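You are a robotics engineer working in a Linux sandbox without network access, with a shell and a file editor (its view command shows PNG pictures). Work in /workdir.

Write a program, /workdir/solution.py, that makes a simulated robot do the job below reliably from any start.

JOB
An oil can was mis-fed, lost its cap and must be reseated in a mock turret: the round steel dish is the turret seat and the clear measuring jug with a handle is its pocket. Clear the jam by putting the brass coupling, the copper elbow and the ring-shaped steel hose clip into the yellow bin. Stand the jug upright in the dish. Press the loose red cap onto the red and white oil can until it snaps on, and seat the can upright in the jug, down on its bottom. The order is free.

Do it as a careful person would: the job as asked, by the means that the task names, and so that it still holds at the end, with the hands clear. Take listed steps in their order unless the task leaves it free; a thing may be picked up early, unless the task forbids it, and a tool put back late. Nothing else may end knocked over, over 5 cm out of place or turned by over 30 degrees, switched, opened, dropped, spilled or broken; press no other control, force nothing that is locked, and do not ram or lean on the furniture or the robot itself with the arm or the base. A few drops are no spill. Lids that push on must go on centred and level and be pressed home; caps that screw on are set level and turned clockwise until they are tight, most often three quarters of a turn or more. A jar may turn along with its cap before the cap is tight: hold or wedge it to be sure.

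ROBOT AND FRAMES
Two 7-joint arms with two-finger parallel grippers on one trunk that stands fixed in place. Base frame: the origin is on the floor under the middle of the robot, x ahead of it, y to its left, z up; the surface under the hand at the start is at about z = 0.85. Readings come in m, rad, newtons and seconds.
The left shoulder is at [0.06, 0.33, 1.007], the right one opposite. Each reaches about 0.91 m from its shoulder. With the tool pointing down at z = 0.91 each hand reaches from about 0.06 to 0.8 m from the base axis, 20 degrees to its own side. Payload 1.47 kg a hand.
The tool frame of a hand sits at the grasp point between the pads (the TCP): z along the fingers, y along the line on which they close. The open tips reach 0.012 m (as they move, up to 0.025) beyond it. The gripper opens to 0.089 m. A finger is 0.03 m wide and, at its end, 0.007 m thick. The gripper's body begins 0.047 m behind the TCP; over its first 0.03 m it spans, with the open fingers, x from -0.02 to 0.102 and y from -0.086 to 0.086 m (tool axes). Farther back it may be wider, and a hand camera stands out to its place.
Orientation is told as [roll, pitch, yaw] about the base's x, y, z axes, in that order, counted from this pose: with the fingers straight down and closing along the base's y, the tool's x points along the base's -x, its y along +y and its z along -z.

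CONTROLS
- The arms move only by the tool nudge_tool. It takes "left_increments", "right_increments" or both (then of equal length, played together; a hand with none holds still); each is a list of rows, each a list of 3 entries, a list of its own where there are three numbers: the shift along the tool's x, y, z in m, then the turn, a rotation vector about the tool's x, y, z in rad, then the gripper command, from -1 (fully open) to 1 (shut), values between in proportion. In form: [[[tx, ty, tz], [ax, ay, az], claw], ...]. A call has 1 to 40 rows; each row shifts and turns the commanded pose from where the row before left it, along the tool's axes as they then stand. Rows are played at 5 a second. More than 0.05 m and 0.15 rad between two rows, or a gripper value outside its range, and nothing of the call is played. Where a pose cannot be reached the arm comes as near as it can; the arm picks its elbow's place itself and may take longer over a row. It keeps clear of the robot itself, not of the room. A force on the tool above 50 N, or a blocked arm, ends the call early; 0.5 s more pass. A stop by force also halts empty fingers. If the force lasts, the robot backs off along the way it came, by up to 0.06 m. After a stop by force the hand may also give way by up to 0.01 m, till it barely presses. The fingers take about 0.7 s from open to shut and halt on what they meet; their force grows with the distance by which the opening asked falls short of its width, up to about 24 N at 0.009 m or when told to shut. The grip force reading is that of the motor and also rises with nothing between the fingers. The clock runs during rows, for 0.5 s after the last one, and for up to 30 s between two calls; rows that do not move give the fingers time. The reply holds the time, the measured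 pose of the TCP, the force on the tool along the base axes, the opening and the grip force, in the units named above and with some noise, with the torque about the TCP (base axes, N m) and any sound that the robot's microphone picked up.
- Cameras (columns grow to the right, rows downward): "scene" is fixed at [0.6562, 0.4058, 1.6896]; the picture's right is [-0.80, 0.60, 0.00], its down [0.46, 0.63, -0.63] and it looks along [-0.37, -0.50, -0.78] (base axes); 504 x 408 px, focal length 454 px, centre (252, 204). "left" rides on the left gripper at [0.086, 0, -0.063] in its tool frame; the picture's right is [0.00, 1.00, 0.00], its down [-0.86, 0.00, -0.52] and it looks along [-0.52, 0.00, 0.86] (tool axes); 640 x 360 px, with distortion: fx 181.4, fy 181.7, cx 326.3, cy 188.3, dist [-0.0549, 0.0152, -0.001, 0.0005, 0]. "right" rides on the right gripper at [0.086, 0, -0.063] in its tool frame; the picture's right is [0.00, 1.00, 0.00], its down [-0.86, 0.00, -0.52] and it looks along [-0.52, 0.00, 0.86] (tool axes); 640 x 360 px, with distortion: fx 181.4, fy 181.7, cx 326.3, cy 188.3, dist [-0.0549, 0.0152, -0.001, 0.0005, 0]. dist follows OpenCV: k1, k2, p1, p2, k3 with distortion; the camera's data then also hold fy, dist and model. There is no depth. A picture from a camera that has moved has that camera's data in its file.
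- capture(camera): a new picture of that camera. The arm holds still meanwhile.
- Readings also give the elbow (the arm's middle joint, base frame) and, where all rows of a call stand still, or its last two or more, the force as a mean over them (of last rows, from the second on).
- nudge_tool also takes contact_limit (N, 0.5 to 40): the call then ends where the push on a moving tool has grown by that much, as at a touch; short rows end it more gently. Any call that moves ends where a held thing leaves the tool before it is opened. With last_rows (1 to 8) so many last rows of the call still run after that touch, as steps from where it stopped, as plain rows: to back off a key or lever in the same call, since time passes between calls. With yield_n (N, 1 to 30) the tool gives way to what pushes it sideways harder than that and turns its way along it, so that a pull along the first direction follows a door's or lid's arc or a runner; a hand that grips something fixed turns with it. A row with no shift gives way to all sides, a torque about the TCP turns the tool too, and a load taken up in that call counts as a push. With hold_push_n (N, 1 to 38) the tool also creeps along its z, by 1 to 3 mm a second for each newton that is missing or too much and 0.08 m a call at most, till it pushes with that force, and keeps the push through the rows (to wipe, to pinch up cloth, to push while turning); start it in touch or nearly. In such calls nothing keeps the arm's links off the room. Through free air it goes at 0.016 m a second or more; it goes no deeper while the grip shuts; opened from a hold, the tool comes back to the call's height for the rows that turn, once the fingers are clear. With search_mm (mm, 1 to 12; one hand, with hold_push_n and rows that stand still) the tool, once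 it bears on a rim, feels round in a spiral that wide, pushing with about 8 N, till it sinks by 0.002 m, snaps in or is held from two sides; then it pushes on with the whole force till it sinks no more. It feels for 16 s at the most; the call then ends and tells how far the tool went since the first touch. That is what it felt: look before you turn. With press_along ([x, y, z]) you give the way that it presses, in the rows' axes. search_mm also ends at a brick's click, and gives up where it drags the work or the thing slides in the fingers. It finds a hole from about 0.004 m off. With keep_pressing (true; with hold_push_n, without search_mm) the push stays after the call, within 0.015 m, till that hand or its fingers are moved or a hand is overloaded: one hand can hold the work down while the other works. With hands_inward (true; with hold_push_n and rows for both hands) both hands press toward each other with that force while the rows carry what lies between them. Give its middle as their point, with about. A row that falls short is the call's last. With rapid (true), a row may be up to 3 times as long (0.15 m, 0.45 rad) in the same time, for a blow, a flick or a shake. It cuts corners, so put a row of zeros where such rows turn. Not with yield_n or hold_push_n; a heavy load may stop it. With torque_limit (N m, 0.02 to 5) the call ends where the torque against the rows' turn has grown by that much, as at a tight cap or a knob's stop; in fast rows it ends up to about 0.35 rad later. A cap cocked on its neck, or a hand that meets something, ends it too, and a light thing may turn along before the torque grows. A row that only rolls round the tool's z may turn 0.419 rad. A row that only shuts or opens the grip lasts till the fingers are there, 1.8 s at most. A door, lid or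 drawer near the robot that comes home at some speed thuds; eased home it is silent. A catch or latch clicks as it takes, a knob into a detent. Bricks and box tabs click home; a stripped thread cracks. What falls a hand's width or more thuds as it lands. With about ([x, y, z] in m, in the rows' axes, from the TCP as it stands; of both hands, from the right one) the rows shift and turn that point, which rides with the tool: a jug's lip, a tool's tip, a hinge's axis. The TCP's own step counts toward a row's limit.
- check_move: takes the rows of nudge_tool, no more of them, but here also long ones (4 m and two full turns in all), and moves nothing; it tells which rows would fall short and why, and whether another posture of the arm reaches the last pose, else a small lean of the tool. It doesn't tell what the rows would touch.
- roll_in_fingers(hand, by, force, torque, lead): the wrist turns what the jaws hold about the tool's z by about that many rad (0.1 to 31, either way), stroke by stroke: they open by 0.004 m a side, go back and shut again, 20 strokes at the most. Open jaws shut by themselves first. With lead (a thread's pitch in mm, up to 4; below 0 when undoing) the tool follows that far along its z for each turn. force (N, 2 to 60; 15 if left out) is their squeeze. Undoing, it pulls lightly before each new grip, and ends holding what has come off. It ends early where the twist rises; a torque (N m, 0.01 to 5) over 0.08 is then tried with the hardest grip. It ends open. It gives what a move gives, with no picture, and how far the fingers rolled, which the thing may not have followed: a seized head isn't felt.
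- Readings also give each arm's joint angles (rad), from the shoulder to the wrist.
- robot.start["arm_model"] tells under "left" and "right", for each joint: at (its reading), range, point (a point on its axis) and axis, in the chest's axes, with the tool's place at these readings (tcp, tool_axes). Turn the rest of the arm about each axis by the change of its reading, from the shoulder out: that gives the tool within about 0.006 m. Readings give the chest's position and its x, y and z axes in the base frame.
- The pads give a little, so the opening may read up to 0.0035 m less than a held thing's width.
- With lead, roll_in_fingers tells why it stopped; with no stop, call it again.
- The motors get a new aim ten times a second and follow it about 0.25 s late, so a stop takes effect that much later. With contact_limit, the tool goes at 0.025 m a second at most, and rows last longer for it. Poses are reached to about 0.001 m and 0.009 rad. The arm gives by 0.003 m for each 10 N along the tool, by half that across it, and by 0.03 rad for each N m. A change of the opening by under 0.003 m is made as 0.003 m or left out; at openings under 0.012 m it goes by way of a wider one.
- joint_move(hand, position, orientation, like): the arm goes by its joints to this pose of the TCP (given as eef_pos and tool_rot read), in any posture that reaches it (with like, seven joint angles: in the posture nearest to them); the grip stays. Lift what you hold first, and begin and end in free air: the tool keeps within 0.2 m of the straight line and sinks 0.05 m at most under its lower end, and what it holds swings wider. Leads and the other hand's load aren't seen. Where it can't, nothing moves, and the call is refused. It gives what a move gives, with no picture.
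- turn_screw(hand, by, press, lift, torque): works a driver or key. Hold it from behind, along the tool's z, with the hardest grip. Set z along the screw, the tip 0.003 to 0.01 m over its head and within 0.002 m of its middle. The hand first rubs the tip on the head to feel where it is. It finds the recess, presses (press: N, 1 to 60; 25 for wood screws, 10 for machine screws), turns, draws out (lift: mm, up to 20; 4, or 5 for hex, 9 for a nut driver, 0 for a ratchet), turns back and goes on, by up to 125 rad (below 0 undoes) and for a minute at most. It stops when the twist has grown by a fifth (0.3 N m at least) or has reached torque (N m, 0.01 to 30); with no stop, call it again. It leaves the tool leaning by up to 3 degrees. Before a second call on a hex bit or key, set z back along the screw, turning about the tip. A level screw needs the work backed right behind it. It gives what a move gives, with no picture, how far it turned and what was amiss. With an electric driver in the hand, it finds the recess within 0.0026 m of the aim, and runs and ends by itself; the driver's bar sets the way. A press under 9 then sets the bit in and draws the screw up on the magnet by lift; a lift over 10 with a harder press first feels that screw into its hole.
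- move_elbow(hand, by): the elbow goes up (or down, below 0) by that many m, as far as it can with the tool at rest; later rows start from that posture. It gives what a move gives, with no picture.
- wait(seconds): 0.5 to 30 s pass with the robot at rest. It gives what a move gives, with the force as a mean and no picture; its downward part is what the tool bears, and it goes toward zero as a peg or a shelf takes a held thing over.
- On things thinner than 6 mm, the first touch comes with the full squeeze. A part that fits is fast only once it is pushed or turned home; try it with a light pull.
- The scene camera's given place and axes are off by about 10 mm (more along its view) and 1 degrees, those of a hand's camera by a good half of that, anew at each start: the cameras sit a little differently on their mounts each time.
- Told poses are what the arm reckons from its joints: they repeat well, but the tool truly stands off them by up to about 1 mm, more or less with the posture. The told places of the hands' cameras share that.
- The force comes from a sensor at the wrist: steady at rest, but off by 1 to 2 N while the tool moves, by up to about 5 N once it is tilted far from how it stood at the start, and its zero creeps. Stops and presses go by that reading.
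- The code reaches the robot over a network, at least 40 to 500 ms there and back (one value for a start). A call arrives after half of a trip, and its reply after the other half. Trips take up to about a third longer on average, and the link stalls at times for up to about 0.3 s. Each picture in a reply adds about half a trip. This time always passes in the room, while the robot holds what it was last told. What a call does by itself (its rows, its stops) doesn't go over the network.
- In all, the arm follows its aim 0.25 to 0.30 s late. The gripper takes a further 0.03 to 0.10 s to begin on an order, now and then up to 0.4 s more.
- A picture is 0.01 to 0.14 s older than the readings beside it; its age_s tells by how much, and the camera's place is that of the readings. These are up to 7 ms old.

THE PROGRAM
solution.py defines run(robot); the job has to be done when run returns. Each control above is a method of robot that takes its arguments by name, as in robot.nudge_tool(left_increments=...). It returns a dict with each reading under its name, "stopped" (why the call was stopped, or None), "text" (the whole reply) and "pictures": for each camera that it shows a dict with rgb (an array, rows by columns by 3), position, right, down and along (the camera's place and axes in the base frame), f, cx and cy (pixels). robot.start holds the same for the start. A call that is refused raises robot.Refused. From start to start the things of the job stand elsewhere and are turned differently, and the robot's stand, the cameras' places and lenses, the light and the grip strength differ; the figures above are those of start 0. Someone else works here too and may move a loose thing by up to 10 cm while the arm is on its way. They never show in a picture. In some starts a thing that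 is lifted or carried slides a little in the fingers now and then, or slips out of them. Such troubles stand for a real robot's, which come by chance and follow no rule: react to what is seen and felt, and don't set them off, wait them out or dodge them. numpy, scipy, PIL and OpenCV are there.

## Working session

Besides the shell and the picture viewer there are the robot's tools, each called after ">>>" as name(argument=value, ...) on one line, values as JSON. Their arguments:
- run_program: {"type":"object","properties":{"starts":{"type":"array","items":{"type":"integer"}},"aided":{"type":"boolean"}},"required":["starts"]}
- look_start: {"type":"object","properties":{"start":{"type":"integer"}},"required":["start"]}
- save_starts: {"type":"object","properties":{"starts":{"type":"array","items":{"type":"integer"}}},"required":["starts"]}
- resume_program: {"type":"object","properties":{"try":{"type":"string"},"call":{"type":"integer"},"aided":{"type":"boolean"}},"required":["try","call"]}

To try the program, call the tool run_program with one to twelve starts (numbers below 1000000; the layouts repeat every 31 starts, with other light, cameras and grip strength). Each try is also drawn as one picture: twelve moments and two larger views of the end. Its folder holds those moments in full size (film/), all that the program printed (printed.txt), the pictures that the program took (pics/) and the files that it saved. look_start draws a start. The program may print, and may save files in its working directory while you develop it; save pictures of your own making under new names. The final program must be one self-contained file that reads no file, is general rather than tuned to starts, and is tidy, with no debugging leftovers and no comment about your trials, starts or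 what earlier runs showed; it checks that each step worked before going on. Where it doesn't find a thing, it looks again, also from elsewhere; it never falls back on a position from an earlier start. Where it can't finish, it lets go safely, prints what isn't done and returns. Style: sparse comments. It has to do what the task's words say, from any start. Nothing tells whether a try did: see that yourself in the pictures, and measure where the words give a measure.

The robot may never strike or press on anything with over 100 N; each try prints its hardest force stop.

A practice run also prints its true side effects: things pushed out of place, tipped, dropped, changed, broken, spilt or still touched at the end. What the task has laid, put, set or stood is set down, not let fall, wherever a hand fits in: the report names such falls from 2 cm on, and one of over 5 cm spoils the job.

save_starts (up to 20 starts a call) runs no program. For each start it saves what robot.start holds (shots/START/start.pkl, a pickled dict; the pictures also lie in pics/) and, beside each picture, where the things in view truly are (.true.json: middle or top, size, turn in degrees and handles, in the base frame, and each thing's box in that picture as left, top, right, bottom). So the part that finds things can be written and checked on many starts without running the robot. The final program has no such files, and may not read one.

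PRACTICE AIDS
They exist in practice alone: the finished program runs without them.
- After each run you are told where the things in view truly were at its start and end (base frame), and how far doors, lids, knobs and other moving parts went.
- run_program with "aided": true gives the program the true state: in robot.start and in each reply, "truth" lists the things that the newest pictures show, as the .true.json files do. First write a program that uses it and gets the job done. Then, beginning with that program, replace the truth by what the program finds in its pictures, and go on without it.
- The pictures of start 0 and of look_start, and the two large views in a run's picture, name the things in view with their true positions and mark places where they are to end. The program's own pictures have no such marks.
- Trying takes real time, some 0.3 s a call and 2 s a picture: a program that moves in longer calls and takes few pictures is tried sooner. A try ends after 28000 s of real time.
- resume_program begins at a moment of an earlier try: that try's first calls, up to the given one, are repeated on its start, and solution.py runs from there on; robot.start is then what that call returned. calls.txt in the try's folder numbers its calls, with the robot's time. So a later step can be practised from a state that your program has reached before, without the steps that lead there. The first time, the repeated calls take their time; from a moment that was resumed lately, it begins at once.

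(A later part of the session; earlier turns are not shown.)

```bash
cd /workdir; cat dev/p_see.py dev/p_scene.py
```

```text
# ---------------------------------------------------------------- seeing

# Hue, its spread and the least saturation.
COLOURS = {"red": (-2, 10, 0.25), "copper": (22, 8, 0.2), "brass": (56, 11, 0.15), "yellow": (46, 8, 0.5)}
DIRECTED = ("edge", "line")


def circle(radius):
    return radius * np.exp(2j * np.pi * np.arange(int(12000 * radius)) / int(12000 * radius))


def path(*corners):
    """A line through corners given in mm. Points of a plane are complex numbers."""
    return np.concatenate([np.linspace(a, b, int(2 * abs(b - a)) + 1, endpoint=False)
                           for a, b in zip(corners, corners[1:])]) / 1000


def direction(line):
    return np.exp(1j * np.angle(np.gradient(line)))


def patch(colour, z, line, margin):
    """A coloured shape with an anticlockwise outline."""
    inward = 1j * margin * direction(line)
    return [(colour, z, np.concatenate([line + inward, line + 2.5 * inward]), 1.0), (colour, z, line - inward, -1.0)]


ELBOW_OUTLINE = path(36.5 - 12.5j, 36.5 + 12.5j, 12.5 + 12.5j, 12.5 + 36.5j, -12.5 + 36.5j,
                     -11 + 8j, -6 - 2j, -2 - 6j, 8 - 11j, 36.5 - 12.5j)
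COUPLING_OUTLINE = path(26 - 14.5j, 26 + 14.5j, 10 + 14.5j, 9 + 11j, -9 + 11j, -10 + 14.5j, -26 + 14.5j,
                        -26 - 14.5j, -10 - 14.5j, -9 - 11j, 9 - 11j, 10 - 14.5j, 26 - 14.5j)
CLIP_STRIP = path(-18 - 6j, 18 - 6j, 22, 18 + 6j, -18 + 6j, -22, -18 - 6j)
BIN_END, BIN_SIDE = path(-70j, 70j), path(-112, 112)
JUG_LIP = circle(JUG_RIM) * (1 + 0.2 * np.exp(-(np.angle(-circle(JUG_RIM)) / 0.3) ** 2))
HANDLE_BAR = 0.65 * circle(0.012).real + 1j * circle(0.012).imag

# What a thing looks like, as level lines: what shows there, height, line, weight.
SHAPES = {
    "cap": patch("red", 0.032, circle(CAN_RADIUS + 0.002), 0.009),
    "lying cap": patch("red", 0.036, path(25 - 34j, 25 + 34j, -25 + 34j, -25 - 34j, 25 - 34j), 0.009),
    "bottle": patch("red", 0.13, circle(0.034), 0.011),
    "dish": [("edge", DISH_TOP, circle(DISH_RIM), 1), ("edge", 0.013, circle(0.0635), 1)],
    "bin": [*[(kind, z, BIN_SIDE + side * half, weight) for side in (-1j, 1j) for kind, z, half, weight in (
                ("edge", BIN_TOP, BIN_WIDTH, 0.5), ("edge", 0.002, 0.0705, 0.5),
                ("yellow", BIN_TOP, 0.068, 0.7), ("yellow", BIN_TOP, 0.08, -0.3))],
            ("edge", BIN_TOP, BIN_END - BIN_LENGTH, 0.5), ("edge", BIN_TOP, BIN_END + BIN_LENGTH, -0.4),
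            ("edge", BIN_FRONT, BIN_END + BIN_LENGTH, 0.5), ("edge", BIN_FRONT, BIN_END - BIN_LENGTH, -0.2),
            ("yellow", BIN_TOP, BIN_END - 0.11, 0.5), ("yellow", BIN_TOP, BIN_END - 0.123, -0.3),
            ("yellow", BIN_FRONT, BIN_END + 0.11, 0.5), ("yellow", BIN_FRONT, BIN_END + 0.123, -0.3)],
    "jug": [("edge", JUG_TOP, JUG_LIP, 1.5), ("edge", 0.001, circle(JUG_BASE), 1),
            ("edge", 0.133, path(62 + 10.5j, 92 + 10.5j, 99 + 4j, 99 - 4j, 92 - 10.5j, 62 - 10.5j), 0.4),
            *[("edge", z, middle + size * HANDLE_BAR, 0.2)
              for z, middle, size in ((0.03, 0.0935, 0.85), (0.06, 0.094, 1), (0.09, 0.096, 1.05))]],
    "can": [("edge", 0.126, circle(0.032), 1.2), ("edge", 0.15, circle(0.013), 0.4), ("edge", 0.16, circle(0.008), 0.5),
            *[("edge", z, circle(0.0335), 0.4) for z in (0.003, 0.06, 0.1)]],
    "beaker": [("edge", 0.097, circle(0.0345), 1), ("edge", 0.003, circle(0.033), 0.4)],
    "clip": [("line", 0.001, circle(0.0203), 1.2), ("line", 0.006, circle(0.0203), 1.2), ("edge", 0.001, circle(0.0235), 0.5),
             ("contrast", 0.008, path(28.5 - 12j, 28.5 + 12j), 1), ("contrast", 0.008, circle(0.04), -2.5),
             ("contrast", 0.008, circle(0.0203), 1)],
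    "standing clip": [("line", 0.034, CLIP_STRIP, 1), *[("line", 0.022, path(x - 6j, x + 6j), 0.2) for x in (-20.5, 20.5)],
                      ("contrast", 0.034, CLIP_STRIP, 1.7), ("contrast", 0.007, CLIP_STRIP, 1),
                      ("contrast", 0.007, 0.018 + circle(0.005), 1.5), ("contrast", 0.022, circle(0.045), -1.5)],
    "elbow": [("edge", 0.0125, ELBOW_OUTLINE, 1), *patch("copper", 0.0125, ELBOW_OUTLINE, 0.004)],
    "coupling": [("edge", 0.019, COUPLING_OUTLINE, 1), *patch("brass", 0.019, COUPLING_OUTLINE, 0.004)],
    "standing coupling": [("edge", 0.047, circle(0.0145), 0.6), ("edge", 0.047, circle(0.008), 0.4),
                          ("brass", 0.047, circle(0.011), 1), ("brass", 0.047, circle(0.024), -1)],
}
# The turns tried first, in degrees, and the finer ones added to the best.
TURNS = {"bin": (range(0, 360, 6), [*range(-4, 5), *range(176, 185)]),
         "jug": ([0], range(0, 360, 4)), "clip": ([0], range(0, 360, 10)),
         **dict.fromkeys(("elbow", "standing clip"), (range(0, 360, 15), range(-14, 15, 2))),
         **dict.fromkeys(("coupling", "lying cap"), (range(0, 180, 15), range(-14, 15, 2)))}


def evened(vectors, noise):
    """Makes faint and strong features count alike, down to so many times the picture's noise."""
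    energy = abs(vectors) ** 2
    vectors = vectors / np.sqrt(cv2.GaussianBlur(energy, (0, 0), 3) + noise * np.median(energy) + 1e-6)
    return np.stack([vectors.real, vectors.imag], -1).astype(np.float32)


class View:
    """A picture of the hand camera. The mount is the error in its told place and axes, and how far colours bleed."""

    def __init__(self, picture, mount, hidden):
        self.picture, self.hidden = picture, hidden
        self.told = Rotation.from_matrix(np.array([picture[axis] for axis in ("right", "down", "along")]).T)
        rgb = picture["rgb"].astype(np.float32)
        top = rgb.max(-1)
        grey = rgb[(rgb.min(-1) > 0.65 * top) & (top > 50) & (top < 235)]
        rgb = cv2.GaussianBlur(rgb / np.median(grey / grey.mean(1, keepdims=True), 0), (0, 0), 0.7)
        hue, saturation, self.brightness = cv2.split(cv2.cvtColor(rgb, cv2.COLOR_RGB2HSV))
        self.redness = rgb[..., 0] - rgb[..., 1]
        self.fields = {name: np.exp(-(((hue - middle + 180) % 360 - 180) / spread) ** 4)
                       * np.clip((saturation - least) / 0.15, 0, 1) * np.clip(self.brightness / 20 - 1, 0, 1) * 2 - 1
                       for name, (middle, spread, least) in COLOURS.items()}
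        down, right = np.gradient(rgb.mean(-1))
        (bend_down, skew), bend_right = np.gradient(down), np.gradient(right, axis=1)
        bend = (bend_right - bend_down + 2j * skew) * np.sign(bend_right + bend_down)
        self.fields["edge"] = evened(right + 1j * down, 2)
        self.fields["line"] = evened(np.sqrt(bend * abs(bend)), 4)
        self.fields["contrast"] = np.hypot(down, right) / (np.hypot(down, right) + 0.03 * rgb.mean(-1) + 0.3)
        self.remount(mount)
        self.mask()

    def remount(self, mount):
        self.position = self.picture["position"] + self.told.apply(mount[:3])
        self.axes = (self.told * Rotation.from_rotvec(mount[3:6])).as_matrix()
        self.bleed = mount[6]

    def project(self, points):
        x, y, z = np.moveaxis((points - self.position.astype(points.dtype)) @ self.axes.astype(points.dtype), -1, 0)
        x, y = np.clip(x / np.maximum(z, 1e-3), -3, 3), np.clip(y / np.maximum(z, 1e-3), -3, 3)
        k1, k2, p1, p2 = map(float, self.picture["dist"][:4])
        r2 = x * x + y * y
        radial = 1 + k1 * r2 + k2 * r2 * r2 + 2 * p1 * y + 2 * p2 * x
        return np.stack([(x * radial + p2 * r2) * self.picture["f"] + self.picture["cx"],
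                         (y * radial + p1 * r2) * self.picture["fy"] + self.picture["cy"]], -1)

    def mask(self):
        self.clear = np.zeros(self.brightness.shape, np.float32)
        self.clear[3:-3, 3:-3] = 1
        for points in self.hidden:
            cv2.fillConvexPoly(self.clear, cv2.convexHull(self.project(points).astype(np.int32)), 0)
        self.clear = cv2.erode(self.clear, np.ones((7, 7)))

    def without(self, outlines):
        other = copy(self)
        other.hidden = self.hidden + outlines
        other.mask()
        return other

    def flat(self, kind, points):
        """A field laid out on a level grid, and its weight. Directions come as doubled angles."""
        pixels = self.project(points)
        rays = points - self.position.astype(np.float32)
        weight = cv2.remap(self.clear, pixels, None, cv2.INTER_NEAREST) * rays[..., 2] ** 2 / (rays ** 2).sum(-1)
        values = cv2.remap(self.fields[kind], pixels, None, cv2.INTER_LINEAR)
        if kind in DIRECTED:
            along_x, along_y = ((values * change).sum(-1) for change in np.gradient(pixels, axis=(0, 1)))
            values = (along_x + 1j * along_y) ** 2 / (along_x ** 2 + along_y ** 2 + 1e-9) * (values ** 2).sum(-1)
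        return values * weight, weight


def fused(views, kind, xs, ys, z):
    points = np.stack(np.broadcast_arrays(xs[:, None], ys, TABLE + z), -1).astype(np.float32)
    values, weights = map(sum, zip(*(view.flat(kind, points) for view in views)))
    return values / (weights + 0.05 * len(views))


def match(shape, views, centre, reach, cell, turns, lift=0.0):
    """How well the shape fits at each point of a grid, with the best of the turns."""
    half = int(max(abs(line).max() for _, _, line, _ in shape) / cell) + 2
    counts = np.broadcast_to(np.rint(np.divide(reach, cell)).astype(int), 2)
    xs, ys = (middle + cell * np.arange(-count - half, count + half + 1) for middle, count in zip(centre, counts))
    size = fft.next_fast_len(len(xs)), fft.next_fast_len(len(ys))
    spectra = {layer: fft.fft2(gaussian_filter(fused(views, layer[0], xs, ys, layer[1] + lift), 0.8), size)
               for layer in {layer[:2] for layer in shape}}
    scores = []
    for turn in turns:
        total = 0
        for layer, spectrum in spectra.items():
            kernel = np.zeros((2 * half + 1, 2 * half + 1), np.complex64)
            for kind, _, line, weight in (entry for entry in shape if entry[:2] == layer):
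                line = line * np.exp(1j * turn) / cell
                cells = np.rint([line.real, line.imag]).astype(int) + half
                np.add.at(kernel, tuple(cells), weight / len(line) * (-direction(line) ** 2 if kind in DIRECTED else 1))
            total = total + spectrum * fft.fft2(kernel, size).conj()
        scores.append(fft.ifft2(total).real[:2 * counts[0] + 1, :2 * counts[1] + 1])
    places = np.stack(np.broadcast_arrays(xs[half:-half, None], ys[half:-half], np.take(turns, np.argmax(scores, 0))), -1)
    return np.max(scores, 0) / sum(abs(entry[3]) for entry in shape if entry[0] != "contrast"), places


def candidates(name, views, centre, reach, lift, allowed, count=3):
    """The best fits near a point, each as (score, place)."""
    rough, fine = (np.radians(turns) for turns in TURNS.get(name, ([0], [0])))
    cell = 0.002 if name == "bin" else 0.001
    scores, places = match(SHAPES[name], views, centre, reach, 2 * cell, rough, lift)
    scores[~allowed(places)] = -1
    found = []
    while len(found) < count and scores.max() > 0:
        seed = places[np.unravel_index(scores.argmax(), scores.shape)]
        scores[apart(places, seed) < 0.025] = -1
        close_scores, close = match(SHAPES[name], views, seed[:2], 6 * cell, cell, seed[2] + fine, lift)
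        best = np.unravel_index(close_scores.argmax(), close_scores.shape)
        weights = np.maximum(close_scores - 0.9 * close_scores[best], 0) + 1e-9
        middle = np.average(close[..., :2].reshape(-1, 2), 0, weights.ravel())
        found.append((close_scores[best], np.array([*middle, close[best][2]])))
    return found


def hand_outline(pose, opening, load):
    """Convex pieces of the hand and its load, which hide what is behind them."""
    tip, inner = tip_depth(opening), opening / 2
    pieces = [block((-0.021, 0.021), (-0.055, 0.055), (-0.045, -0.05), 0.02), load]
    for side in (-1, 1):
        link = block((-0.014, 0.014), (inner + 0.002, inner + 0.011), (tip - 0.042, tip - 0.06), 0.02)
        pieces += [block((-0.015, 0.015), (side * inner, side * (inner + 0.008)), (tip, tip - 0.06), 0.03),
                   np.vstack([link, link + [0, 0.03, -0.033]]) * [1, side, 1]]
    return [piece @ axes_of(pose).T + pose[:3] for piece in pieces if len(piece)]


CAP_SURFACE = np.vstack([ring(CAN_RADIUS, 0, 72)] + [
    ring(CAN_RADIUS + 0.0045 * (np.cos(t) - 1), CAP_HEIGHT + 0.0045 * (np.sin(t) - 1), 72) for t in np.linspace(0, np.pi / 2, 5)])
COMPASS = unit(np.radians(np.arange(0, 360, 10)))


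def cap_extents(view, base):
    """How far the cap should reach in the picture, in each direction of the compass."""
    return (view.project(CAP_SURFACE + base) @ COMPASS.T).max(0) + view.bleed


def cap_edges(view, base, reach, in_hand):
    """How far it does reach, and in which directions that is plain to see."""
    pixels = view.project(CAP_SURFACE + base)
    expected = pixels[(pixels @ COMPASS.T).argmax(0)]
    steps = np.arange(-reach, reach + 0.01, 0.25)
    redness = map_coordinates(view.redness, (expected + steps[:, None, None] * COMPASS).T[::-1], order=1)
    falls = redness[:, :-4] - redness[:, 4:]
    weights = np.maximum(falls - 0.6 * falls.max(1, keepdims=True), 0) + 1e-9
    edges = expected + (weights @ steps[2:-2] / weights.sum(1))[:, None] * COMPASS
    # In the hand its top is seen too flatly to look red. Elsewhere, dark fingers may hide a part.
    plain = COMPASS[:, 1] < 0.3 if in_hand else map_coordinates(view.brightness, (edges + 3 * COMPASS).T[::-1], order=1) > 45
    inside = ((edges > 8) & (edges < np.array(view.redness.shape[::-1]) - 8)).all(1)
    return (edges * COMPASS).sum(1), (falls.max(1) > 5) & plain & inside


def fit_outlines(guess, spread, sightings, in_hand=False):
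    """Fits unknowns to the cap's outline; sightings(unknowns) gives pairs of a view and the cap's base.

    Returns them with the number of edge points that agree.
    """
    unknowns = guess = np.array(guess, float)
    for reach in (14, 10, 6, 4, 4):
        edges = [cap_edges(view, base, reach, in_hand) for view, base in sightings(unknowns)]

        def misfit(values):
            errors = [(cap_extents(*pair) - extents)[plain] for pair, (extents, plain) in zip(sightings(values), edges)]
            return np.concatenate([(values - guess) / spread, *errors])
        result = least_squares(misfit, unknowns, loss="cauchy", f_scale=reach / 12, x_scale=spread)
        unknowns = result.x
    return unknowns, int((np.abs(result.fun[len(guess):]) < 0.8).sum())


def fit_cap(view, base, free=3, in_hand=False):
    """Where the cap's base is. Only so many of x, y and z are free."""
    def whole(values):
        return np.concatenate([values, base[free:]])
    values, agreeing = fit_outlines(base[:free], np.full(free, 0.01), lambda values: [(view, whole(values))], in_hand)
    return whole(values), agreeing


def fit_mount(groups):
    """The camera's mount, from groups of views in each of which the cap stood at one place."""
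    def sightings(unknowns):
        for (views, _), place in zip(groups, unknowns[7:].reshape(-1, 2)):
            for view in views:
                view.remount(unknowns)
                yield view, np.array([*place, TABLE])
    places = np.concatenate([place[:2] for _, place in groups])
    spread = np.array([0.02] * 3 + [0.03] * 3 + [1.0] + [0.05] * len(places))
    unknowns, agreeing = fit_outlines([0, 0, 0, 0, 0, 0, -1, *places], spread, lambda values: list(sightings(values)))
    return unknowns[:7], agreeing


# ---------------------------------------------------------------- where things are

PARTS = ("clip", "elbow", "coupling")
BENCH, BENCH_REACH = (0.53, -0.17), (0.32, 0.55)
JAM_REACH = 0.36
# The least score of a thing that is in plain view. A survey takes them in this order.
LEAST = {"dish": 0.65, "bin": 0.4, "cap": 0.55, "can": 0.5, "jug": 0.45, "bottle": 0.5, "beaker": 0.7,
         "elbow": 0.42, "coupling": 0.36, "clip": 0.62, "standing coupling": 0.36, "standing clip": 1.8, "lying cap": 0.55}
# How else a thing may come to rest when it falls.
FALLEN = {"clip": "standing clip", "coupling": "standing coupling", "cap": "lying cap"}
FOOTPRINTS = {"cap": 0.045, "can": 0.065, "jug": 0.06, "bottle": 0.045, "beaker": 0.045}


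class Places(dict):
    def __missing__(self, name):
        raise Setback(f"the {name} has to be found again")


class Scene:
    def __init__(self):
        self.mount = np.zeros(7)
        self.places, self.forms, self.doubts, self.handled = Places(), {}, [], set()
        self.wanted = [name for name in LEAST if name not in FALLEN.values()]
        self.red_tops = np.array([[0, 0, TABLE + 0.01]])

    @property
    def capped(self):
        return "can" not in self.wanted

    @property
    def jam(self):
        """The parts that lie in the dish."""
        return [name for name in PARTS if name in self.places and self.in_dish(self.places[name])]

    def may_have_fallen(self, name):
        return name in FALLEN and name in self.handled and not (name == "cap" and self.capped)

    def in_dish(self, places, within=DISH_BASE):
        return apart(places, self.places.get("dish", [np.inf, 0])) < within

    def in_bin(self, places, margin=0.0):
        place = self.places.get("bin", np.array([9.0, 0, 0]))
        local = np.abs((places[..., :2] - place[:2]) @ unit(place[2] + np.array([0, np.pi / 2])).T)
        return (local < np.array([BIN_LENGTH, BIN_WIDTH]) + margin).all(-1)

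    def vacant(self, places):
        clear = [apart(places, self.places[name]) > size for name, size in FOOTPRINTS.items() if name in self.places]
        return np.all([~self.in_bin(places), *clear], 0)

    def support(self, name, place):
        """How high above the table a thing stands at that place."""
        height = DISH_FLOOR if name != "dish" and self.in_dish(place) else 0.0
        if name == "cap" and self.capped:
            return height + CAN_SHOULDER + (JUG_FLOOR if height else 0)
        return height

    def base(self, name):
        return placed([0, 0, 0], self.places[name], self.support(name, self.places[name]))

    def tops(self, name):
        return turned(tops_of(self.forms.get(name, name)), self.places[name][2]) + self.base(name)

    def obstacles(self, without=()):
        return Obstacles(np.vstack([self.red_tops] + [self.tops(name) for name in self.places if name not in without]))

    def outline(self, name):
        tops = self.tops(name)
        return np.vstack([tops, tops * [1, 1, 0] + [0, 0, TABLE]])

    def find(self, name, views, centre, reach, allowed, least):
        """The fits of a thing on the table or in the dish whose score is at least that share of a plain one."""
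        def on_table(places):
            return allowed(places) & ((name == "dish") | ~self.in_dish(places))
        dish, fits = self.places.get("dish"), []
        room = self.jam in ([], ["clip"]) if name == "clip" else name in (*PARTS, "jug", "cap")
        for form in [name, FALLEN[name]] if self.may_have_fallen(name) else [name]:
            # The outline of another thing could pass for a part on end.
            others = [self.outline(other) for other in self.places if other != name and name in PARTS and form != name]
            masked = [view.without(others) for view in views]
            found = candidates(form, masked, centre, reach, self.support(name, [0, 0]), on_table)
            if room and dish is not None and apart(dish, centre) < np.max(reach) + DISH_BASE:
                found += candidates(form, views, dish[:2], DISH_BASE, self.support(name, dish), self.in_dish, 2)
            fits += [SimpleNamespace(score=score / LEAST[form], place=place, form=form) for score, place in found]
        return [fit for fit in fits if fit.score > least]

    def settle(self, name, fit):
        self.places[name], self.forms[name] = fit.place, fit.form

    def take_stock(self, views, names=None):
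        """Finds everything anew. A place that has led to nothing before counts for less."""
        self.places.clear()
        for name in names or self.wanted:
            def free(places):
                return self.vacant(places) & (self.in_dish(places, JAM_REACH) | (name not in PARTS))

            def trust(fit):
                return fit.score * 0.6 ** sum(other == name and apart(place, fit.place) < 0.025 for other, place in self.doubts)
            fits = self.find(name, views, BENCH, BENCH_REACH, free, 0.6)
            if fits:
                self.settle(name, max(fits, key=trust))
        xs, ys = (np.arange(middle - 0.15 - reach, middle + 0.15 + reach, 0.008) for middle, reach in zip(BENCH, BENCH_REACH))
        rows, columns = np.nonzero(fused(views, "red", xs, ys, BIN_TOP - 0.01) > 0.3)
        tops = np.column_stack([xs[rows], ys[columns], np.full(len(rows), TABLE + BIN_TOP)])
        self.red_tops = np.vstack([self.red_tops[:1], tops[~self.in_bin(tops, 0.01)]])

    def spot(self, name, view):
        """The best fit of a thing in one picture, near where it was; None if it does not show."""
        def free(places):
            return self.vacant(places) if name in PARTS else ~self.in_bin(places) | (name == "bin")
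        fits = self.find(name, [view], self.places[name][:2], 0.13, free, 1.0)
        return max(fits, key=lambda fit: fit.score, default=None)

    def update(self, name, view):
        """Takes a thing's place from the picture, and with it the dish and the parts beside it.

        Returns how far it has moved, or None if it is not seen.
        """
        old = self.places[name]
        beside = [other for other in ("dish", *PARTS) if other in self.places and other != name
                  and name in (*PARTS, "jug", "dish") and apart(self.places[other], old) < DISH_RIM + 0.01]
        for other in beside:
            if fit := self.spot(other, view):
                self.settle(other, fit)
        fit = self.spot(name, view)
        if fit is None:
            return None
        self.settle(name, fit)
        place = self.places[name]
        if name == "jug" and apart(place, old) < 0.006:
            place[2] = old[2]
        if fit.form == "cap":
            base, agreeing = fit_cap(view, self.base(name), 2)
            if agreeing > 12:
                place[:2] = base[:2]
        return apart(place, old)

    def doubt(self, name):
        self.doubts.append((name, self.places[name]))

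    def new_in_bin(self, before, after):
        """How many square mm of the bin's floor show detail in one picture that they did not show in an earlier one."""
        xs, ys = (middle + np.arange(-0.14, 0.14, 0.001) for middle in self.places["bin"][:2])
        old, new = (fused([view], "contrast", xs, ys, 0.01) for view in (before, after))
        floor = self.in_bin(np.stack(np.meshgrid(xs, ys, indexing="ij"), -1), -0.008)
        changed = floor & (new > cv2.dilate(old, np.ones((5, 5))) + 0.1)
        return cv2.morphologyEx(changed.astype(np.uint8), cv2.MORPH_OPEN, np.ones((3, 3))).sum()
```

```bash
cd /workdir; cat dev/p_tail_dev.py dev/p_tail_cap.py; diff dev/p_job_v4.py dev/p_job.py; diff dev/p_scene_v4.py dev/p_scene.py; diff dev/p_see_v4.py dev/p_see.py; diff dev/p_arm_v4.py dev/p_arm.py
```

```text
import pickle, builtins, traceback
NAMES = {'steel parts dish': 'dish', 'parts bin': 'bin', 'hose clip': 'clip', 'measuring jug': 'jug', 'penetrating oil can': 'can',
         'lid': 'cap', 'copper elbow': 'elbow', 'fluxed brass coupling': 'coupling', 'lab beaker': 'beaker', 'washing-up liquid': 'bottle'}
def true_places(things):
    out = {}
    bins = [t for t in things if t['name'] == 'parts bin']
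    for t in things:
        n = NAMES.get(t['name'])
        if n is None: continue
        if n == 'bin' and (t['centre'][0] > min(b['centre'][0] for b in bins) or 'red' in str(t.get('colour'))): continue
        c, a = np.array(t['centre'][:2]), np.radians(t['yaw'])
        if n == 'jug': c = c - 0.0143 * unit(a)
        if n == 'bin': a -= np.pi / 2
        if n == 'clip': a -= np.pi / 2; c = c - 0.0046 * unit(a)
        if n == 'elbow': c = c + 0.0163 * unit(a - np.pi / 4); a += np.pi / 2
        out[n] = np.array([*c, a])
    return out
LOG, _out, TRUE, CTX = [], [], {}, {}
np.set_printoptions(precision=4, suppress=True, linewidth=200)
def dbg(*a):
    _out.append('%6.1f ' % CTX['arm'].reply['time'] + ' '.join(str(x) for x in a))
def print(*a):
    dbg('PRINT', *a, '|', CTX['arm'].pose, CTX['arm'].opening, CTX['arm'].reply.get('stopped')); builtins.print(*a)
def _wrap(cls, name, after):
    f = getattr(cls, name)
    def g(self, *a, **k):
        r = f(self, *a, **k); after(self, r, *a, **k); return r
    g.__name__ = name
    setattr(cls, name, g)
def _call(self, r, control, **k):
    if 'truth' in r: TRUE.update(true_places(r['truth']))
    if control == 'capture':
        LOG.append(dict(tag=CTX.get('tag', ''), cam='right', pic=r['pictures']['right'], truth=r.get('truth', []), load=self.load, mount=CTX['scene'].mount,
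                        r={k: v for k, v in self.reply.items() if k not in ('pictures', 'truth', 'text')}))
    elif 'contact_limit' in k and r['stopped']: dbg('  touch', np.array(r['right_eef_pos']), r['right_force'])
    elif r.get('stopped'): dbg('  STOP', r['stopped'])
    if r.get('heard'): dbg('  heard', r['heard'], np.array(r['right_eef_pos']), r['right_force'])
_wrap(Arm, 'call', _call)
_wrap(Arm, '__init__', lambda s, r, *a: CTX.update(arm=s))
_wrap(Scene, '__init__', lambda s, r, *a: CTX.update(scene=s))
import os
def _find(self, r, name, views, *a):
    r = [(f.score, f.place, f.form) for f in r]
    e = ''; others = sorted(['%.2f' % f[0] + ('' if f[2] == name else 'S') for f in r])[::-1][1:]; r = max(r, key=lambda f: f[0], default=(0, None, name))
    if name in TRUE and r[1] is not None:
        d = r[1] - TRUE[name]; e = 'err %.1f %.1f %d' % (d[0] * 1000, d[1] * 1000, np.degrees(wrap(d[2])) if name in TURNS else 0)
    dbg('  find', r[2].replace(' ', '_'), 'n%d' % len(views), 'pic', len(LOG) - 1, '%.2f' % r[0], r[1], e, *others)
    if len(views) == 1: LOG[-1]['tag'] += ' ' + name
_f0 = Scene.find
def _f1(self, name, views, centre, reach, allowed, least):
    r = _f0(self, name, views, centre, reach, allowed, 0); _find(self, r, name, views); return [f for f in r if f.score > least]
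Scene.find = _f1
_wrap(Job, 'choose', lambda s, r, *a, **k: dbg('  choose', r[0]))
_wrap(Job, 'calibrate', lambda s, r, *a: dbg('mount', s.scene.mount))
_wrap(Job, 'take', lambda s, r, n: dbg('take', n, s.held.width))
_wrap(Job, 'set_down', lambda s, r, p, *a: dbg('set_down', r, s.arm.pose - p))
_wrap(Job, 'lift', lambda s, r, e, w: dbg('weight %.2f' % (-s.arm.push - e)))
_wrap(Scene, 'new_in_bin', lambda s, r, *a: (dbg('new_in_bin', r), LOG[-1].update(tag='binlook')))
_fit_cap, _fit_mount = fit_cap, fit_mount
def fit_cap(view, base, *a, **k):
    r = _fit_cap(view, base, *a, **k); dbg('  fit_cap', a, k, r[0], (r[0] - base) * 1000, r[1], 'true', TRUE.get('cap')); return r
def fit_mount(g):
    r = _fit_mount(g); dbg('  fit_mount', [len(v) for v, _ in g], r[1]); return r
_attempt = Job.attempt
def _att(self, step, *a, **k):
    dbg('STEP', step.__name__, *a); return _attempt(self, step, *a, **k)
Job.attempt = _att
_run = run
def run(robot):
    try:
        _run(robot)
    except Exception:
        _out.append(traceback.format_exc()); raise
    finally:
        pickle.dump(LOG, open('log.pkl', 'wb'))
        open('dbg.txt', 'w').write('\n'.join(_out) + '\n')


# Practice only: pushes parts against the dish wall, and lets the cap fall.
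_clear = Job.clear
def clear(self, name):
    if name == 'clip':
        self.scene.wanted.remove(name); return
    if name not in CTX:
        CTX[name] = 1
        self.need(name, "bin")
        self.approach(name, lambda: self.plan_part(name))
        out = self.scene.tops(name)[:, :2].mean(0) - self.scene.places["dish"][:2]
        out *= (0.046 - np.linalg.norm(out)) / np.linalg.norm(out)
        pressed = -0.0015 * self.touch(name) * UP + self.arm.aim
        self.arm.move(pressed, pressed + [*out, 0, 0, 0, 0], step=0.004)
        self.scene.places[name][:2] += out
        self.rise()
        dbg('PUSHED', name, out)
    return _clear(self, name)
Job.clear = clear
_cap_can = Job.cap_can
def cap_can(self):
    if 'dropped' not in CTX:
        CTX['dropped'] = 1
        self.need('cap', 'can')
        self.pick_cap(self.plan_cap_grip)
        rng = np.random.default_rng(int(abs(self.arm.pose[0]) * 1e7))
        pose = self.arm.aim + rng.uniform(0.07, 0.11) * UP
        self.arm.move(pose)
        pose = pose.copy(); pose[4] = rng.choice([-0.75, 0.85]); 
        self.arm.move(pose)
        self.arm.grip(0.088)
        self.arm.grip(0.088)
        self.arm.move(self.arm.aim * [1, 1, 1, 1, 0, 1] + 0.05 * UP)
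        raise Slipped('DROPPED')
    return _cap_can(self)
Job.cap_can = cap_can
_wrap(Job, 'touch', lambda s, r, n: dbg('TOUCH', n, r, s.arm.pose, s.arm.pose[2] - s.chosen[2]))
_wrap(Job, 'tip_cap', lambda s, r: dbg('TIPPED', s.scene.forms['cap']))
212c212
<                 raise Setback("the fingers did not get all the way down")
---
>                 raise Blocked("the fingers did not get all the way down")
223a224,232
>     def touch(self, name):
>         """Lowers the shut fingertips onto the middle of a thing. True if they met its top where it should be."""
>         tops = self.scene.tops(name)
>         top = [*tops[:, :2].mean(0), tops[:, 2].max()]
>         pose = self.choose([(tips_at(top, *angles, 0), 0, 0) for angles in product(HEADINGS, PITCHES)], [name])[0]
>         self.arm.set_opening(0)
>         self.travel(pose + 0.04 * UP)
>         return self.arm.feel(pose - 0.009 * UP, 2) and self.arm.pose[2] < pose[2] + 0.008
> 
233c242
<             points = np.vstack([ring(CAN_RADIUS, z) + base for z in np.linspace(0, points[0, 2] - base[2], 4)])
---
>             points = np.vstack([ring(CAN_RADIUS, z) + base for z in np.linspace(0, points[:, 2].max() - base[2], 4)])
283c292,293
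<         place, floor, options = self.scene.places[name], self.scene.base(name)[2], []
---
>         place, options = self.scene.places[name], []
>         height = self.scene.support(name, place) + (0.0015 if name == "clip" else 0.005)
285,290c295,296
<             heading = place[2] + closing + side * np.pi / 2
<             # A leaning hand grips with the low corners of its fingertips, which also fit best into the clip.
<             tips = placed([*middle, 0], place) + [*0.0135 * pitch * unit(heading), 0]
<             tips[2] = floor + (0.0015 if name == "clip" else 0.005) + 0.015 * np.sin(pitch)
<             pose = hand_pose(tips, heading, pitch)
<             pose[:3] -= tip_depth(width) * axes_of(pose)[:, 2]
---
>             pose = tips_at(placed([*middle, height], place), place[2] + closing + side * np.pi / 2, pitch, width)
>             # Only the corner of a fingertip fits well into the clip.
293a300,307
>     def draw_in(self, name):
>         """Draws a part away from the wall of the dish, to make room for a finger."""
>         inward = self.scene.places["dish"][:2] - self.scene.tops(name)[:, :2].mean(0)
>         self.rise()
>         pressed = -0.0015 * self.touch(name) * UP + self.arm.aim
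>         self.arm.move(pressed, pressed + [*inward / 2, 0, 0, 0, 0], step=0.004)
>         self.scene.places[name][:2] += inward / 2
> 
330c344,349
<             self.grasp(name, pose, opening, (max(width - 0.009, 0.001), width + 0.009))
---
>             try:
>                 self.grasp(name, pose, opening, (max(width - 0.009, 0.001), width + 0.009))
>             except Blocked:
>                 if name in self.scene.jam:
>                     self.draw_in(name)
>                 raise
386,387c405,406
<     def pick_cap(self):
<         pose, opening, _ = self.approach("cap", self.plan_cap_grip)
---
>     def pick_cap(self, plan):
>         pose, opening = self.approach("cap", plan)[:2]
389a409,448
>     def plan_tipping_grip(self):
>         """Only a hand that leans far can tip the cap. Where there is no room for that, the cap is moved first."""
>         lying, options = self.scene.forms["cap"] != "cap", []
>         middle = self.scene.base("cap") + [0, 0, CAN_RADIUS if lying else CAP_HEIGHT / 2]
>         for heading, pitch in product(self.scene.places["cap"][2] + np.array([0, np.pi]) if lying else HEADINGS, PITCHES):
>             pose = hand_pose(middle, heading, pitch)
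>             pose[:3] -= 0.01 * axes_of(pose)[:, 2]
>             options.append((pose, 0.085, 1.3 * (pitch < PITCHES[-1]) + pitch * (1 - np.cos(heading - bearing(middle)))))
>         return self.choose(options, ["cap"])
> 
>     def tip_cap(self):
>         """Sets the cap down in a free place, a quarter turn further over."""
>         self.pick_cap(self.plan_tipping_grip)
>         pitch, lying, options = self.held.pose[4], self.scene.forms["cap"] != "cap", []
>         if pitch > PITCHES[-2:].mean():
>             pitch, lying = pitch - np.pi / 2, not lying
>         spots = block((0.38, 0.5), (-0.4, 0.1), [TABLE + (CAN_RADIUS if lying else CAP_HEIGHT / 2)], 0.04)
>         for spot, room in zip(spots, self.scene.obstacles().tree.query(spots)[0]):
>             for skew in np.radians([-40, -20, 0, 20, 40]):
>                 pose = hand_pose(spot, bearing(spot) + skew, pitch)
>                 pose[:3] -= 0.01 * axes_of(pose)[:, 2]
>                 options.append((pose, 0.08, 20 * max(0.13 - room, 0) + abs(skew) / 2 + apart(spot, self.held.base), spot))
>         pose, _, _, spot = self.choose(options, [])
>         if not self.set_down(pose, 0.04, 2, 0.012):
>             raise Setback("the cap did not meet the bench")
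>         self.scene.forms["cap"] = "lying cap" if lying else "cap"
>         self.release([*spot[:2], pose[3]], 0.016)
> 
>     def right_cap(self):
>         """A cap that has fallen may lie on its side or on its top, which looks much like an upright one."""
>         self.put_back()
>         self.need("cap", "can")
>         for _ in range(6):
>             self.approach("cap", self.plan_cap_grip)
>             if self.scene.forms["cap"] == "cap" and self.touch("cap"):
>                 return self.rise()
>             self.rise()
>             self.tip_cap()
>         raise Setback("the cap does not come upright")
> 
413c472,474
<             self.pick_cap()
---
>             if self.scene.may_have_fallen("cap") and not self.finish(self.right_cap, tries=4):
>                 raise Setback("the cap is not upright")
>             self.pick_cap(self.plan_cap_grip)
445c506
<             self.pick_cap()
---
>             self.pick_cap(self.plan_cap_grip)
10,12c10,12
<          "elbow": 0.42, "coupling": 0.36, "clip": 0.62, "standing coupling": 0.36, "standing clip": 1.8}
< # How a part may come to rest when it falls.
< ON_END = {"clip": "standing clip", "coupling": "standing coupling"}
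---
>          "elbow": 0.42, "coupling": 0.36, "clip": 0.62, "standing coupling": 0.36, "standing clip": 1.8, "lying cap": 0.55}
> # How else a thing may come to rest when it falls.
> FALLEN = {"clip": "standing clip", "coupling": "standing coupling", "cap": "lying cap"}
25c25
<         self.wanted = [name for name in LEAST if name not in ON_END.values()]
---
>         self.wanted = [name for name in LEAST if name not in FALLEN.values()]
36a37,39
>     def may_have_fallen(self, name):
>         return name in FALLEN and name in self.handled and not (name == "cap" and self.capped)
> 
75c78
<         for form in [name, ON_END[name]] if name in self.handled and name in ON_END else [name]:
---
>         for form in [name, FALLEN[name]] if self.may_have_fallen(name) else [name]:
77c80
<             others = [self.outline(other) for other in self.places if other != name and form != name]
---
>             others = [self.outline(other) for other in self.places if other != name and name in PARTS and form != name]
130c133
<         if name == "cap":
---
>         if fit.form == "cap":
41a42
>     "lying cap": patch("red", 0.036, path(25 - 34j, 25 + 34j, -25 + 34j, -25 - 34j, 25 - 34j), 0.009),
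70,72c71,74
< TURNS = {"bin": (range(0, 360, 6), [*range(-4, 5), *range(176, 185)]), "jug": ([0], range(0, 360, 4)),
<          "clip": ([0], range(0, 360, 10)), "elbow": (range(0, 360, 15), range(-14, 15, 2)),
<          "coupling": (range(0, 180, 15), range(-14, 15, 2)), "standing clip": (range(0, 360, 15), range(-14, 15, 2))}
---
> TURNS = {"bin": (range(0, 360, 6), [*range(-4, 5), *range(176, 185)]),
>          "jug": ([0], range(0, 360, 4)), "clip": ([0], range(0, 360, 10)),
>          **dict.fromkeys(("elbow", "standing clip"), (range(0, 360, 15), range(-14, 15, 2))),
>          **dict.fromkeys(("coupling", "lying cap"), (range(0, 180, 15), range(-14, 15, 2)))}
36a37,43
> def tips_at(point, heading, pitch, opening):
>     """The pose with the fingertips at a point. A leaning hand has their low corners there."""
>     pose = hand_pose(np.add(point, [*0.0135 * pitch * unit(heading), 0.015 * np.sin(pitch)]), heading, pitch)
>     pose[:3] -= tip_depth(opening) * axes_of(pose)[:, 2]
>     return pose
> 
> 
180a188
>         "lying cap": lambda: [extruded(ring(CAN_RADIUS, 0, 48, (0, CAN_RADIUS))[:, :2], [-CAP_HEIGHT / 2, CAP_HEIGHT / 2])],
229a238,239
>             # What only stands beside the start need not be climbed.
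>             least[0] = least[1]
```

```bash
cd /workdir; for s in 1031 1035 1 2; do echo "== $s"; ls runs/027_start$s | head -20; wc -l runs/027_start$s/dbg.txt; done; awk '/STEP cap_can/{f=1} f' runs/027_start1031/dbg.txt | grep -v "find \(dish\|bin\|jug\|bottle\|beaker\|can\)" | cut -c1-200 | head -120
```

```text
== 1031
calls.txt
dbg.txt
film
film.png
log.pkl
pics
printed.txt
solution.py
520 runs/027_start1031/dbg.txt
== 1035
calls.txt
dbg.txt
film
film.png
log.pkl
pics
printed.txt
solution.py
428 runs/027_start1035/dbg.txt
== 1
calls.txt
dbg.txt
film
film.png
log.pkl
pics
printed.txt
solution.py
264 runs/027_start1/dbg.txt
== 2
calls.txt
dbg.txt
film
film.png
log.pkl
pics
printed.txt
solution.py
849 runs/027_start2/dbg.txt
 250.9 STEP cap_can
 250.9   choose [ 0.3607 -0.0498  0.8741 -1.309   0.      0.    ]
 256.8   find cap n1 pic 35 1.71 [ 0.359  -0.0506  0.    ] err -1.0 -0.6 0 1.03 1.00
 256.8   fit_cap (2,) {} [ 0.3601 -0.0492  0.85  ] [1.1224 1.3817 0.    ] 36 true [ 0.36 -0.05  0.  ]
 256.8   choose [ 0.3601 -0.0492  0.8741 -1.309   0.      0.    ]
 262.6   find cap n1 pic 36 1.32 [ 0.3569 -0.0394  0.    ] err -3.1 10.6 0 1.17 0.83
 265.4   find cap n1 pic 37 0.92 [ 0.3595 -0.0756  0.    ] err -0.5 -25.6 0 0.71 0.61
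 267.5 take cap 0.0653
 275.3 PRINT cap can: DROPPED | [ 0.3585 -0.0482  1.0167 -1.3036  0.003  -0.002 ] 0.0884 None
 275.3 STEP right_cap
 275.3   choose [ 0.3585 -0.0482  0.8741 -0.7854  0.      0.    ]
 277.4   find cap n1 pic 38 1.29 [0.343  0.0653 0.    ] err -2.0 6.3 0 1.19S 1.16 1.04S 0.89S 0.73
 277.4   fit_cap (2,) {} [0.3449 0.0646 0.85  ] [ 1.951 -0.68   0.   ] 13 true [0.345 0.059 0.192]
 277.4   choose [ 0.3449  0.0646  0.8741 -0.7854  0.      0.    ]
 280.1   find lying_cap n1 pic 39 1.08 [0.3357 0.0639 2.5831] err -9.3 4.9 0 1.00 0.78 0.77S 0.64 0.63S
 280.1   choose [ 0.3357  0.0639  0.8741 -0.7854  0.      0.    ]
 280.1   choose [ 0.3357  0.0639  0.893  -0.5585  0.      0.    ]
 282.2   find lying_cap n1 pic 40 0.64 [0.3319 0.0667 2.6878] err -13.1 7.7 0 0.60 0.57S 0.52S 0.42 0.37
 282.2   choose [ 0.3357  0.0639  0.893  -0.5585  0.      0.    ]
 285.3   find lying_cap n1 pic 41 1.04 [0.3371 0.0514 0.6807] err -7.9 -7.6 0 1.00 0.80 0.79S 0.69S 0.65
 285.3   choose [0.3313 0.0467 0.8897 0.6807 0.8378 0.    ]
 288.8   find cap n1 pic 42 1.58 [0.3521 0.0631 0.    ] err 7.1 4.1 0 1.48S 0.64 0.64 0.63S 0.63S
 288.8   fit_cap (2,) {} [0.3451 0.0619 0.85  ] [-7.0113 -1.1826  0.    ] 21 true [0.345 0.059 0.192]
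 288.8   choose [0.3399 0.0566 0.8794 0.7854 0.8378 0.    ]
 290.3   find cap n1 pic 43 1.50 [0.3529 0.0633 0.    ] err 7.9 4.3 0 1.41S 0.95 0.80S 0.64 0.63S
 290.3   fit_cap (2,) {} [0.3448 0.0611 0.85  ] [-8.1023 -2.183   0.    ] 22 true [0.345 0.059 0.192]
 290.3   choose [0.3396 0.0559 0.8794 0.7854 0.8378 0.    ]
 296.1   find cap n1 pic 44 0.91 [0.3444 0.0612 0.    ] err -0.6 2.2 0 0.88S 0.72S 0.64 0.60S 0.48
 299.0   find cap n1 pic 45 0.92 [0.345  0.0592 0.    ] err -0.0 0.2 0 0.88S 0.69 0.67S 0.64S 0.53
 301.1 take cap 0.0648
 301.1   choose [ 0.3845  0.028   0.8904  0.8345 -0.7318  0.    ]
 306.8   touch [0.3844 0.0273 0.8896] [-1.4, -0.1, 1.8]
 309.6 set_down True [-0.0001 -0.0007 -0.0008 -0.0026  0.0038  0.003 ]
 312.6 TIPPED lying cap
 312.6   choose [0.38   0.0231 0.8741 0.7854 0.     0.    ]
 315.3   find cap n1 pic 46 1.70 [0.3784 0.0207 0.    ] err -2.6 -2.3 0 1.64S 1.03 0.93 0.90S 0.76S
 315.3   fit_cap (2,) {} [0.3792 0.0214 0.85  ] [0.8221 0.7484 0.    ] 11 true [ 0.381   0.023  -0.7505]
 315.3   choose [0.3784 0.0207 0.8741 0.7854 0.     0.    ]
 315.3   choose [0.3784 0.0207 0.9194 0.7854 0.     0.    ]
 318.1   touch [0.3789 0.0212 0.9396] [-0.7, -0.5, 0.7]
 320.0 TOUCH cap False [ 0.3789  0.0212  0.9396  0.7866 -0.002   0.    ] 0.020241360134997888
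 321.1   choose [0.3731 0.0154 0.8794 0.7854 0.8378 0.    ]
 324.6   find cap n1 pic 47 1.66 [0.3852 0.0291 0.    ] err 4.2 6.1 0 1.58S 1.00 0.97 0.91S 0.63S
 324.6   fit_cap (2,) {} [0.3852 0.0294 0.85  ] [-0.0476  0.3188  0.    ] 12 true [ 0.381   0.023  -0.7505]
 324.6   choose [0.38   0.0239 0.8794 0.7854 0.8378 0.    ]
 330.5   find cap n1 pic 48 1.64 [0.3769 0.0205 0.    ] err -4.1 -2.5 0 1.62S 0.86 0.75 0.71S 0.58S
 333.4   find cap n1 pic 49 1.24 [0.3781 0.0206 0.    ] err -2.9 -2.4 0 1.20S 0.84S 0.82S 0.78 0.73
 335.8 take cap 0.0648
 335.8   choose [ 0.3845  0.028   0.8905  0.8345 -0.7298  0.    ]
 344.0 set_down False [-0.0017 -0.0013 -0.0102  0.0021 -0.0002  0.    ]
 344.0 PRINT right cap: the cap did not meet the bench | [ 0.3828  0.0267  0.8803  0.8366 -0.73    0.    ] 0.0648 None
 350.1   touch [0.3797 0.0229 0.8797] [-0.1, -0.2, 1.0]
 356.4   choose [0.3852 0.0291 0.8741 0.7854 0.     0.    ]
 359.1   find cap n1 pic 50 1.71 [0.379  0.0221 0.    ] err -2.0 -2.9 0 1.65S 1.04 0.95 0.90S 0.89S
 359.1   fit_cap (2,) {} [0.3789 0.0223 0.85  ] [-0.0988  0.2109  0.    ] 7 true [ 0.381   0.025  -0.7854]
 359.1   choose [0.379  0.0221 0.8741 0.7854 0.     0.    ]
 359.1   choose [0.379  0.0221 0.9194 0.7854 0.     0.    ]
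 362.1   touch [0.379  0.0225 0.9397] [-0.2, -0.2, 0.5]
 364.0 TOUCH cap False [0.379  0.0225 0.9397 0.7806 0.002  0.    ] 0.020341360134997877
 365.1   choose [0.3738 0.0169 0.8794 0.7854 0.8378 0.    ]
 368.6   find cap n1 pic 51 1.65 [0.3868 0.0312 0.    ] err 4.8 6.2 0 1.60S 1.00 0.92S 0.64 0.63S
 368.6   fit_cap (2,) {} [0.386  0.0302 0.85  ] [-0.8009 -1.0463  0.    ] 12 true [ 0.382   0.025  -0.7854]
 368.6   choose [0.3816 0.026  0.8794 0.7854 0.8378 0.    ]
 374.5   find cap n1 pic 52 1.65 [0.3773 0.0216 0.    ] err -4.7 -3.4 0 1.61S 0.84 0.83 0.69S 0.59S
 377.4   find cap n1 pic 53 1.21 [0.3786 0.0222 0.    ] err -3.4 -2.8 0 1.17S 0.83S 0.82S 0.77 0.77
 379.4 take cap 0.0648
 379.4   choose [ 0.3848 -0.0107  0.8904  0.7769 -0.7348  0.    ]
 387.6 set_down False [-0.0015 -0.001  -0.0107  0.0047 -0.0002  0.    ]
 387.6 PRINT right cap: the cap did not meet the bench | [ 0.3833 -0.0117  0.8797  0.7816 -0.735   0.    ] 0.0648 None
 394.1   touch [0.3814 0.0251 0.8781] [0.0, 0.1, 0.4]
 400.6   choose [0.3868 0.0312 0.8741 0.7854 0.     0.    ]
 404.2   find cap n1 pic 54 1.70 [0.3809 0.0206 0.    ] err -2.1 -2.4 0 1.65S 0.97 0.94 0.93S 0.90S
 404.2   fit_cap (2,) {} [0.3794 0.0201 0.85  ] [-1.47   -0.5399  0.    ] 8 true [ 0.383   0.023  -0.7854]
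 404.2   choose [0.3809 0.0206 0.8741 0.7854 0.     0.    ]
 406.1   find cap n1 pic 55 1.70 [0.3806 0.0206 0.    ] err -2.4 -2.4 0 1.65S 1.06 0.96 0.92S 0.86S
 406.1   fit_cap (2,) {} [0.3809 0.0212 0.85  ] [0.3646 0.5372 0.    ] 7 true [ 0.383   0.023  -0.7854]
 406.1   choose [0.3806 0.0206 0.8741 0.7854 0.     0.    ]
 406.1   choose [0.3806 0.0206 0.9194 0.7854 0.     0.    ]
 408.9   touch [0.3805 0.0216 0.94  ] [-0.8, 0.1, 0.7]
 410.7 TOUCH cap False [ 0.3805  0.0216  0.94    0.7866 -0.004   0.002 ] 0.020641360134997844
 411.8   choose [0.3753 0.0154 0.8794 0.7854 0.8378 0.    ]
 415.6   find cap n1 pic 56 1.66 [0.3716 0.0449 0.    ] err 3.6 6.9 0 1.59S 1.00 1.00 0.89S 0.63S
 415.6   fit_cap (2,) {} [0.3732 0.0439 0.85  ] [ 1.5853 -1.0686  0.    ] 11 true [ 0.368   0.038  -0.7854]
 415.6   choose [0.3664 0.0397 0.8794 0.7854 0.8378 0.    ]
 417.8   find cap n1 pic 57 1.64 [0.3735 0.0444 0.    ] err 5.5 6.4 0 1.60S 1.02 0.64S 0.64 0.63S
 417.8   fit_cap (2,) {} [0.3733 0.0444 0.85  ] [-0.2396  0.0378  0.    ] 15 true [ 0.368   0.038  -0.7854]
 417.8   choose [0.368  0.0392 0.8794 0.7854 0.8378 0.    ]
 423.6   find cap n1 pic 58 1.65 [0.3644 0.0348 0.    ] err -3.6 -3.2 0 1.62S 0.88 0.87 0.70S 0.60S
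 426.6   find cap n1 pic 59 1.22 [0.3655 0.0353 0.    ] err -2.5 -2.7 0 1.18S 0.82S 0.79S 0.77 0.76
 428.7 take cap 0.0656
 428.7   choose [ 0.3859  0.0262  0.8904  0.4854 -0.7318  0.    ]
 438.3 set_down False [-0.0002 -0.0009 -0.0099 -0.0005  0.0038 -0.0015]
 438.3 PRINT right cap: the cap did not meet the bench | [ 0.3857  0.0253  0.8805  0.4849 -0.728  -0.0015] 0.0656 None
 445.2   touch [0.3679 0.0385 0.8796] [0.0, -0.5, 0.3]
 475.5   find cap n7 pic 66 1.39 [0.3586 0.0495 0.    ] err 0.6 1.5 0 1.33S 0.94 0.90 0.84S 0.79S 0.01S 0.01S 0.01 0.01
 475.5   choose [ 0.3586  0.0495  0.8741 -1.309   0.      0.    ]
 488.3   find cap n1 pic 67 1.67 [0.3597 0.0518 0.    ] err 1.7 3.8 0 1.64S 1.08 0.90S 0.89 0.85S
 488.3   fit_cap (2,) {} [0.3581 0.0478 0.85  ] [-1.566  -4.0191  0.    ] 8 true [ 0.358   0.048  -0.8029]
 488.3   choose [ 0.3597  0.0518  0.8741 -1.309   0.      0.    ]
 488.3   choose [ 0.3597  0.0518  0.9194 -1.309   0.      0.    ]
 492.6   touch [0.3606 0.052  0.9407] [-0.1, -0.5, 0.0]
 494.5 TOUCH cap False [ 0.3606  0.052   0.9407 -1.3146 -0.     -0.002 ] 0.021341360134997878
 495.6   choose [0.3545 0.0466 0.8794 0.7854 0.8378 0.    ]
 505.0   find cap n1 pic 68 1.64 [0.3658 0.0522 0.    ] err 4.8 7.2 0 1.60S 1.04 0.64 0.63S 0.63S
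 505.0   fit_cap (2,) {} [0.3661 0.0521 0.85  ] [ 0.2951 -0.0519  0.    ] 14 true [ 0.361   0.045  -0.8029]
 505.0   choose [0.3609 0.0469 0.8794 0.7854 0.8378 0.    ]
 511.8   find cap n1 pic 69 1.66 [0.3565 0.0423 0.    ] err -4.5 -2.7 0 1.62S 0.84 0.83 0.67S 0.60S
 514.6   find cap n1 pic 70 1.22 [0.3577 0.0429 0.    ] err -3.3 -2.1 0 1.18S 0.83S 0.80S 0.77 0.76
 516.7 take cap 0.0653
 516.7   choose [ 0.3825  0.0293  0.8904  1.1836 -0.7348  0.    ]
 526.0 set_down False [-0.     -0.0013 -0.0105  0.0057 -0.0012  0.0015]
 526.0 PRINT right cap: the cap did not meet the bench | [ 0.3825  0.028   0.8799  1.1892 -0.736   0.0015] 0.0653 None
 526.0 STEP stand_clear
 533.2   touch [0.3601 0.0443 0.8792] [0.3, -0.2, 0.5]
 541.3 PRINT cap can: the cap is not upright | [0.3592 0.0442 1.1693 0.7856 0.834  0.    ] 0.0792 None
 541.3 STEP right_cap
 541.3   choose [0.3661 0.0521 0.8741 0.7854 0.     0.    ]
 544.0   find cap n1 pic 71 1.71 [0.354  0.0451 0.    ] err -3.0 -2.9 0 1.66S 0.98 0.96 0.92S 0.92S
 544.0   fit_cap (2,) {} [0.3544 0.0456 0.85  ] [0.4219 0.4518 0.    ] 7 true [ 0.357   0.048  -0.7854]
 544.0   choose [0.354  0.0451 0.8741 0.7854 0.     0.    ]
```

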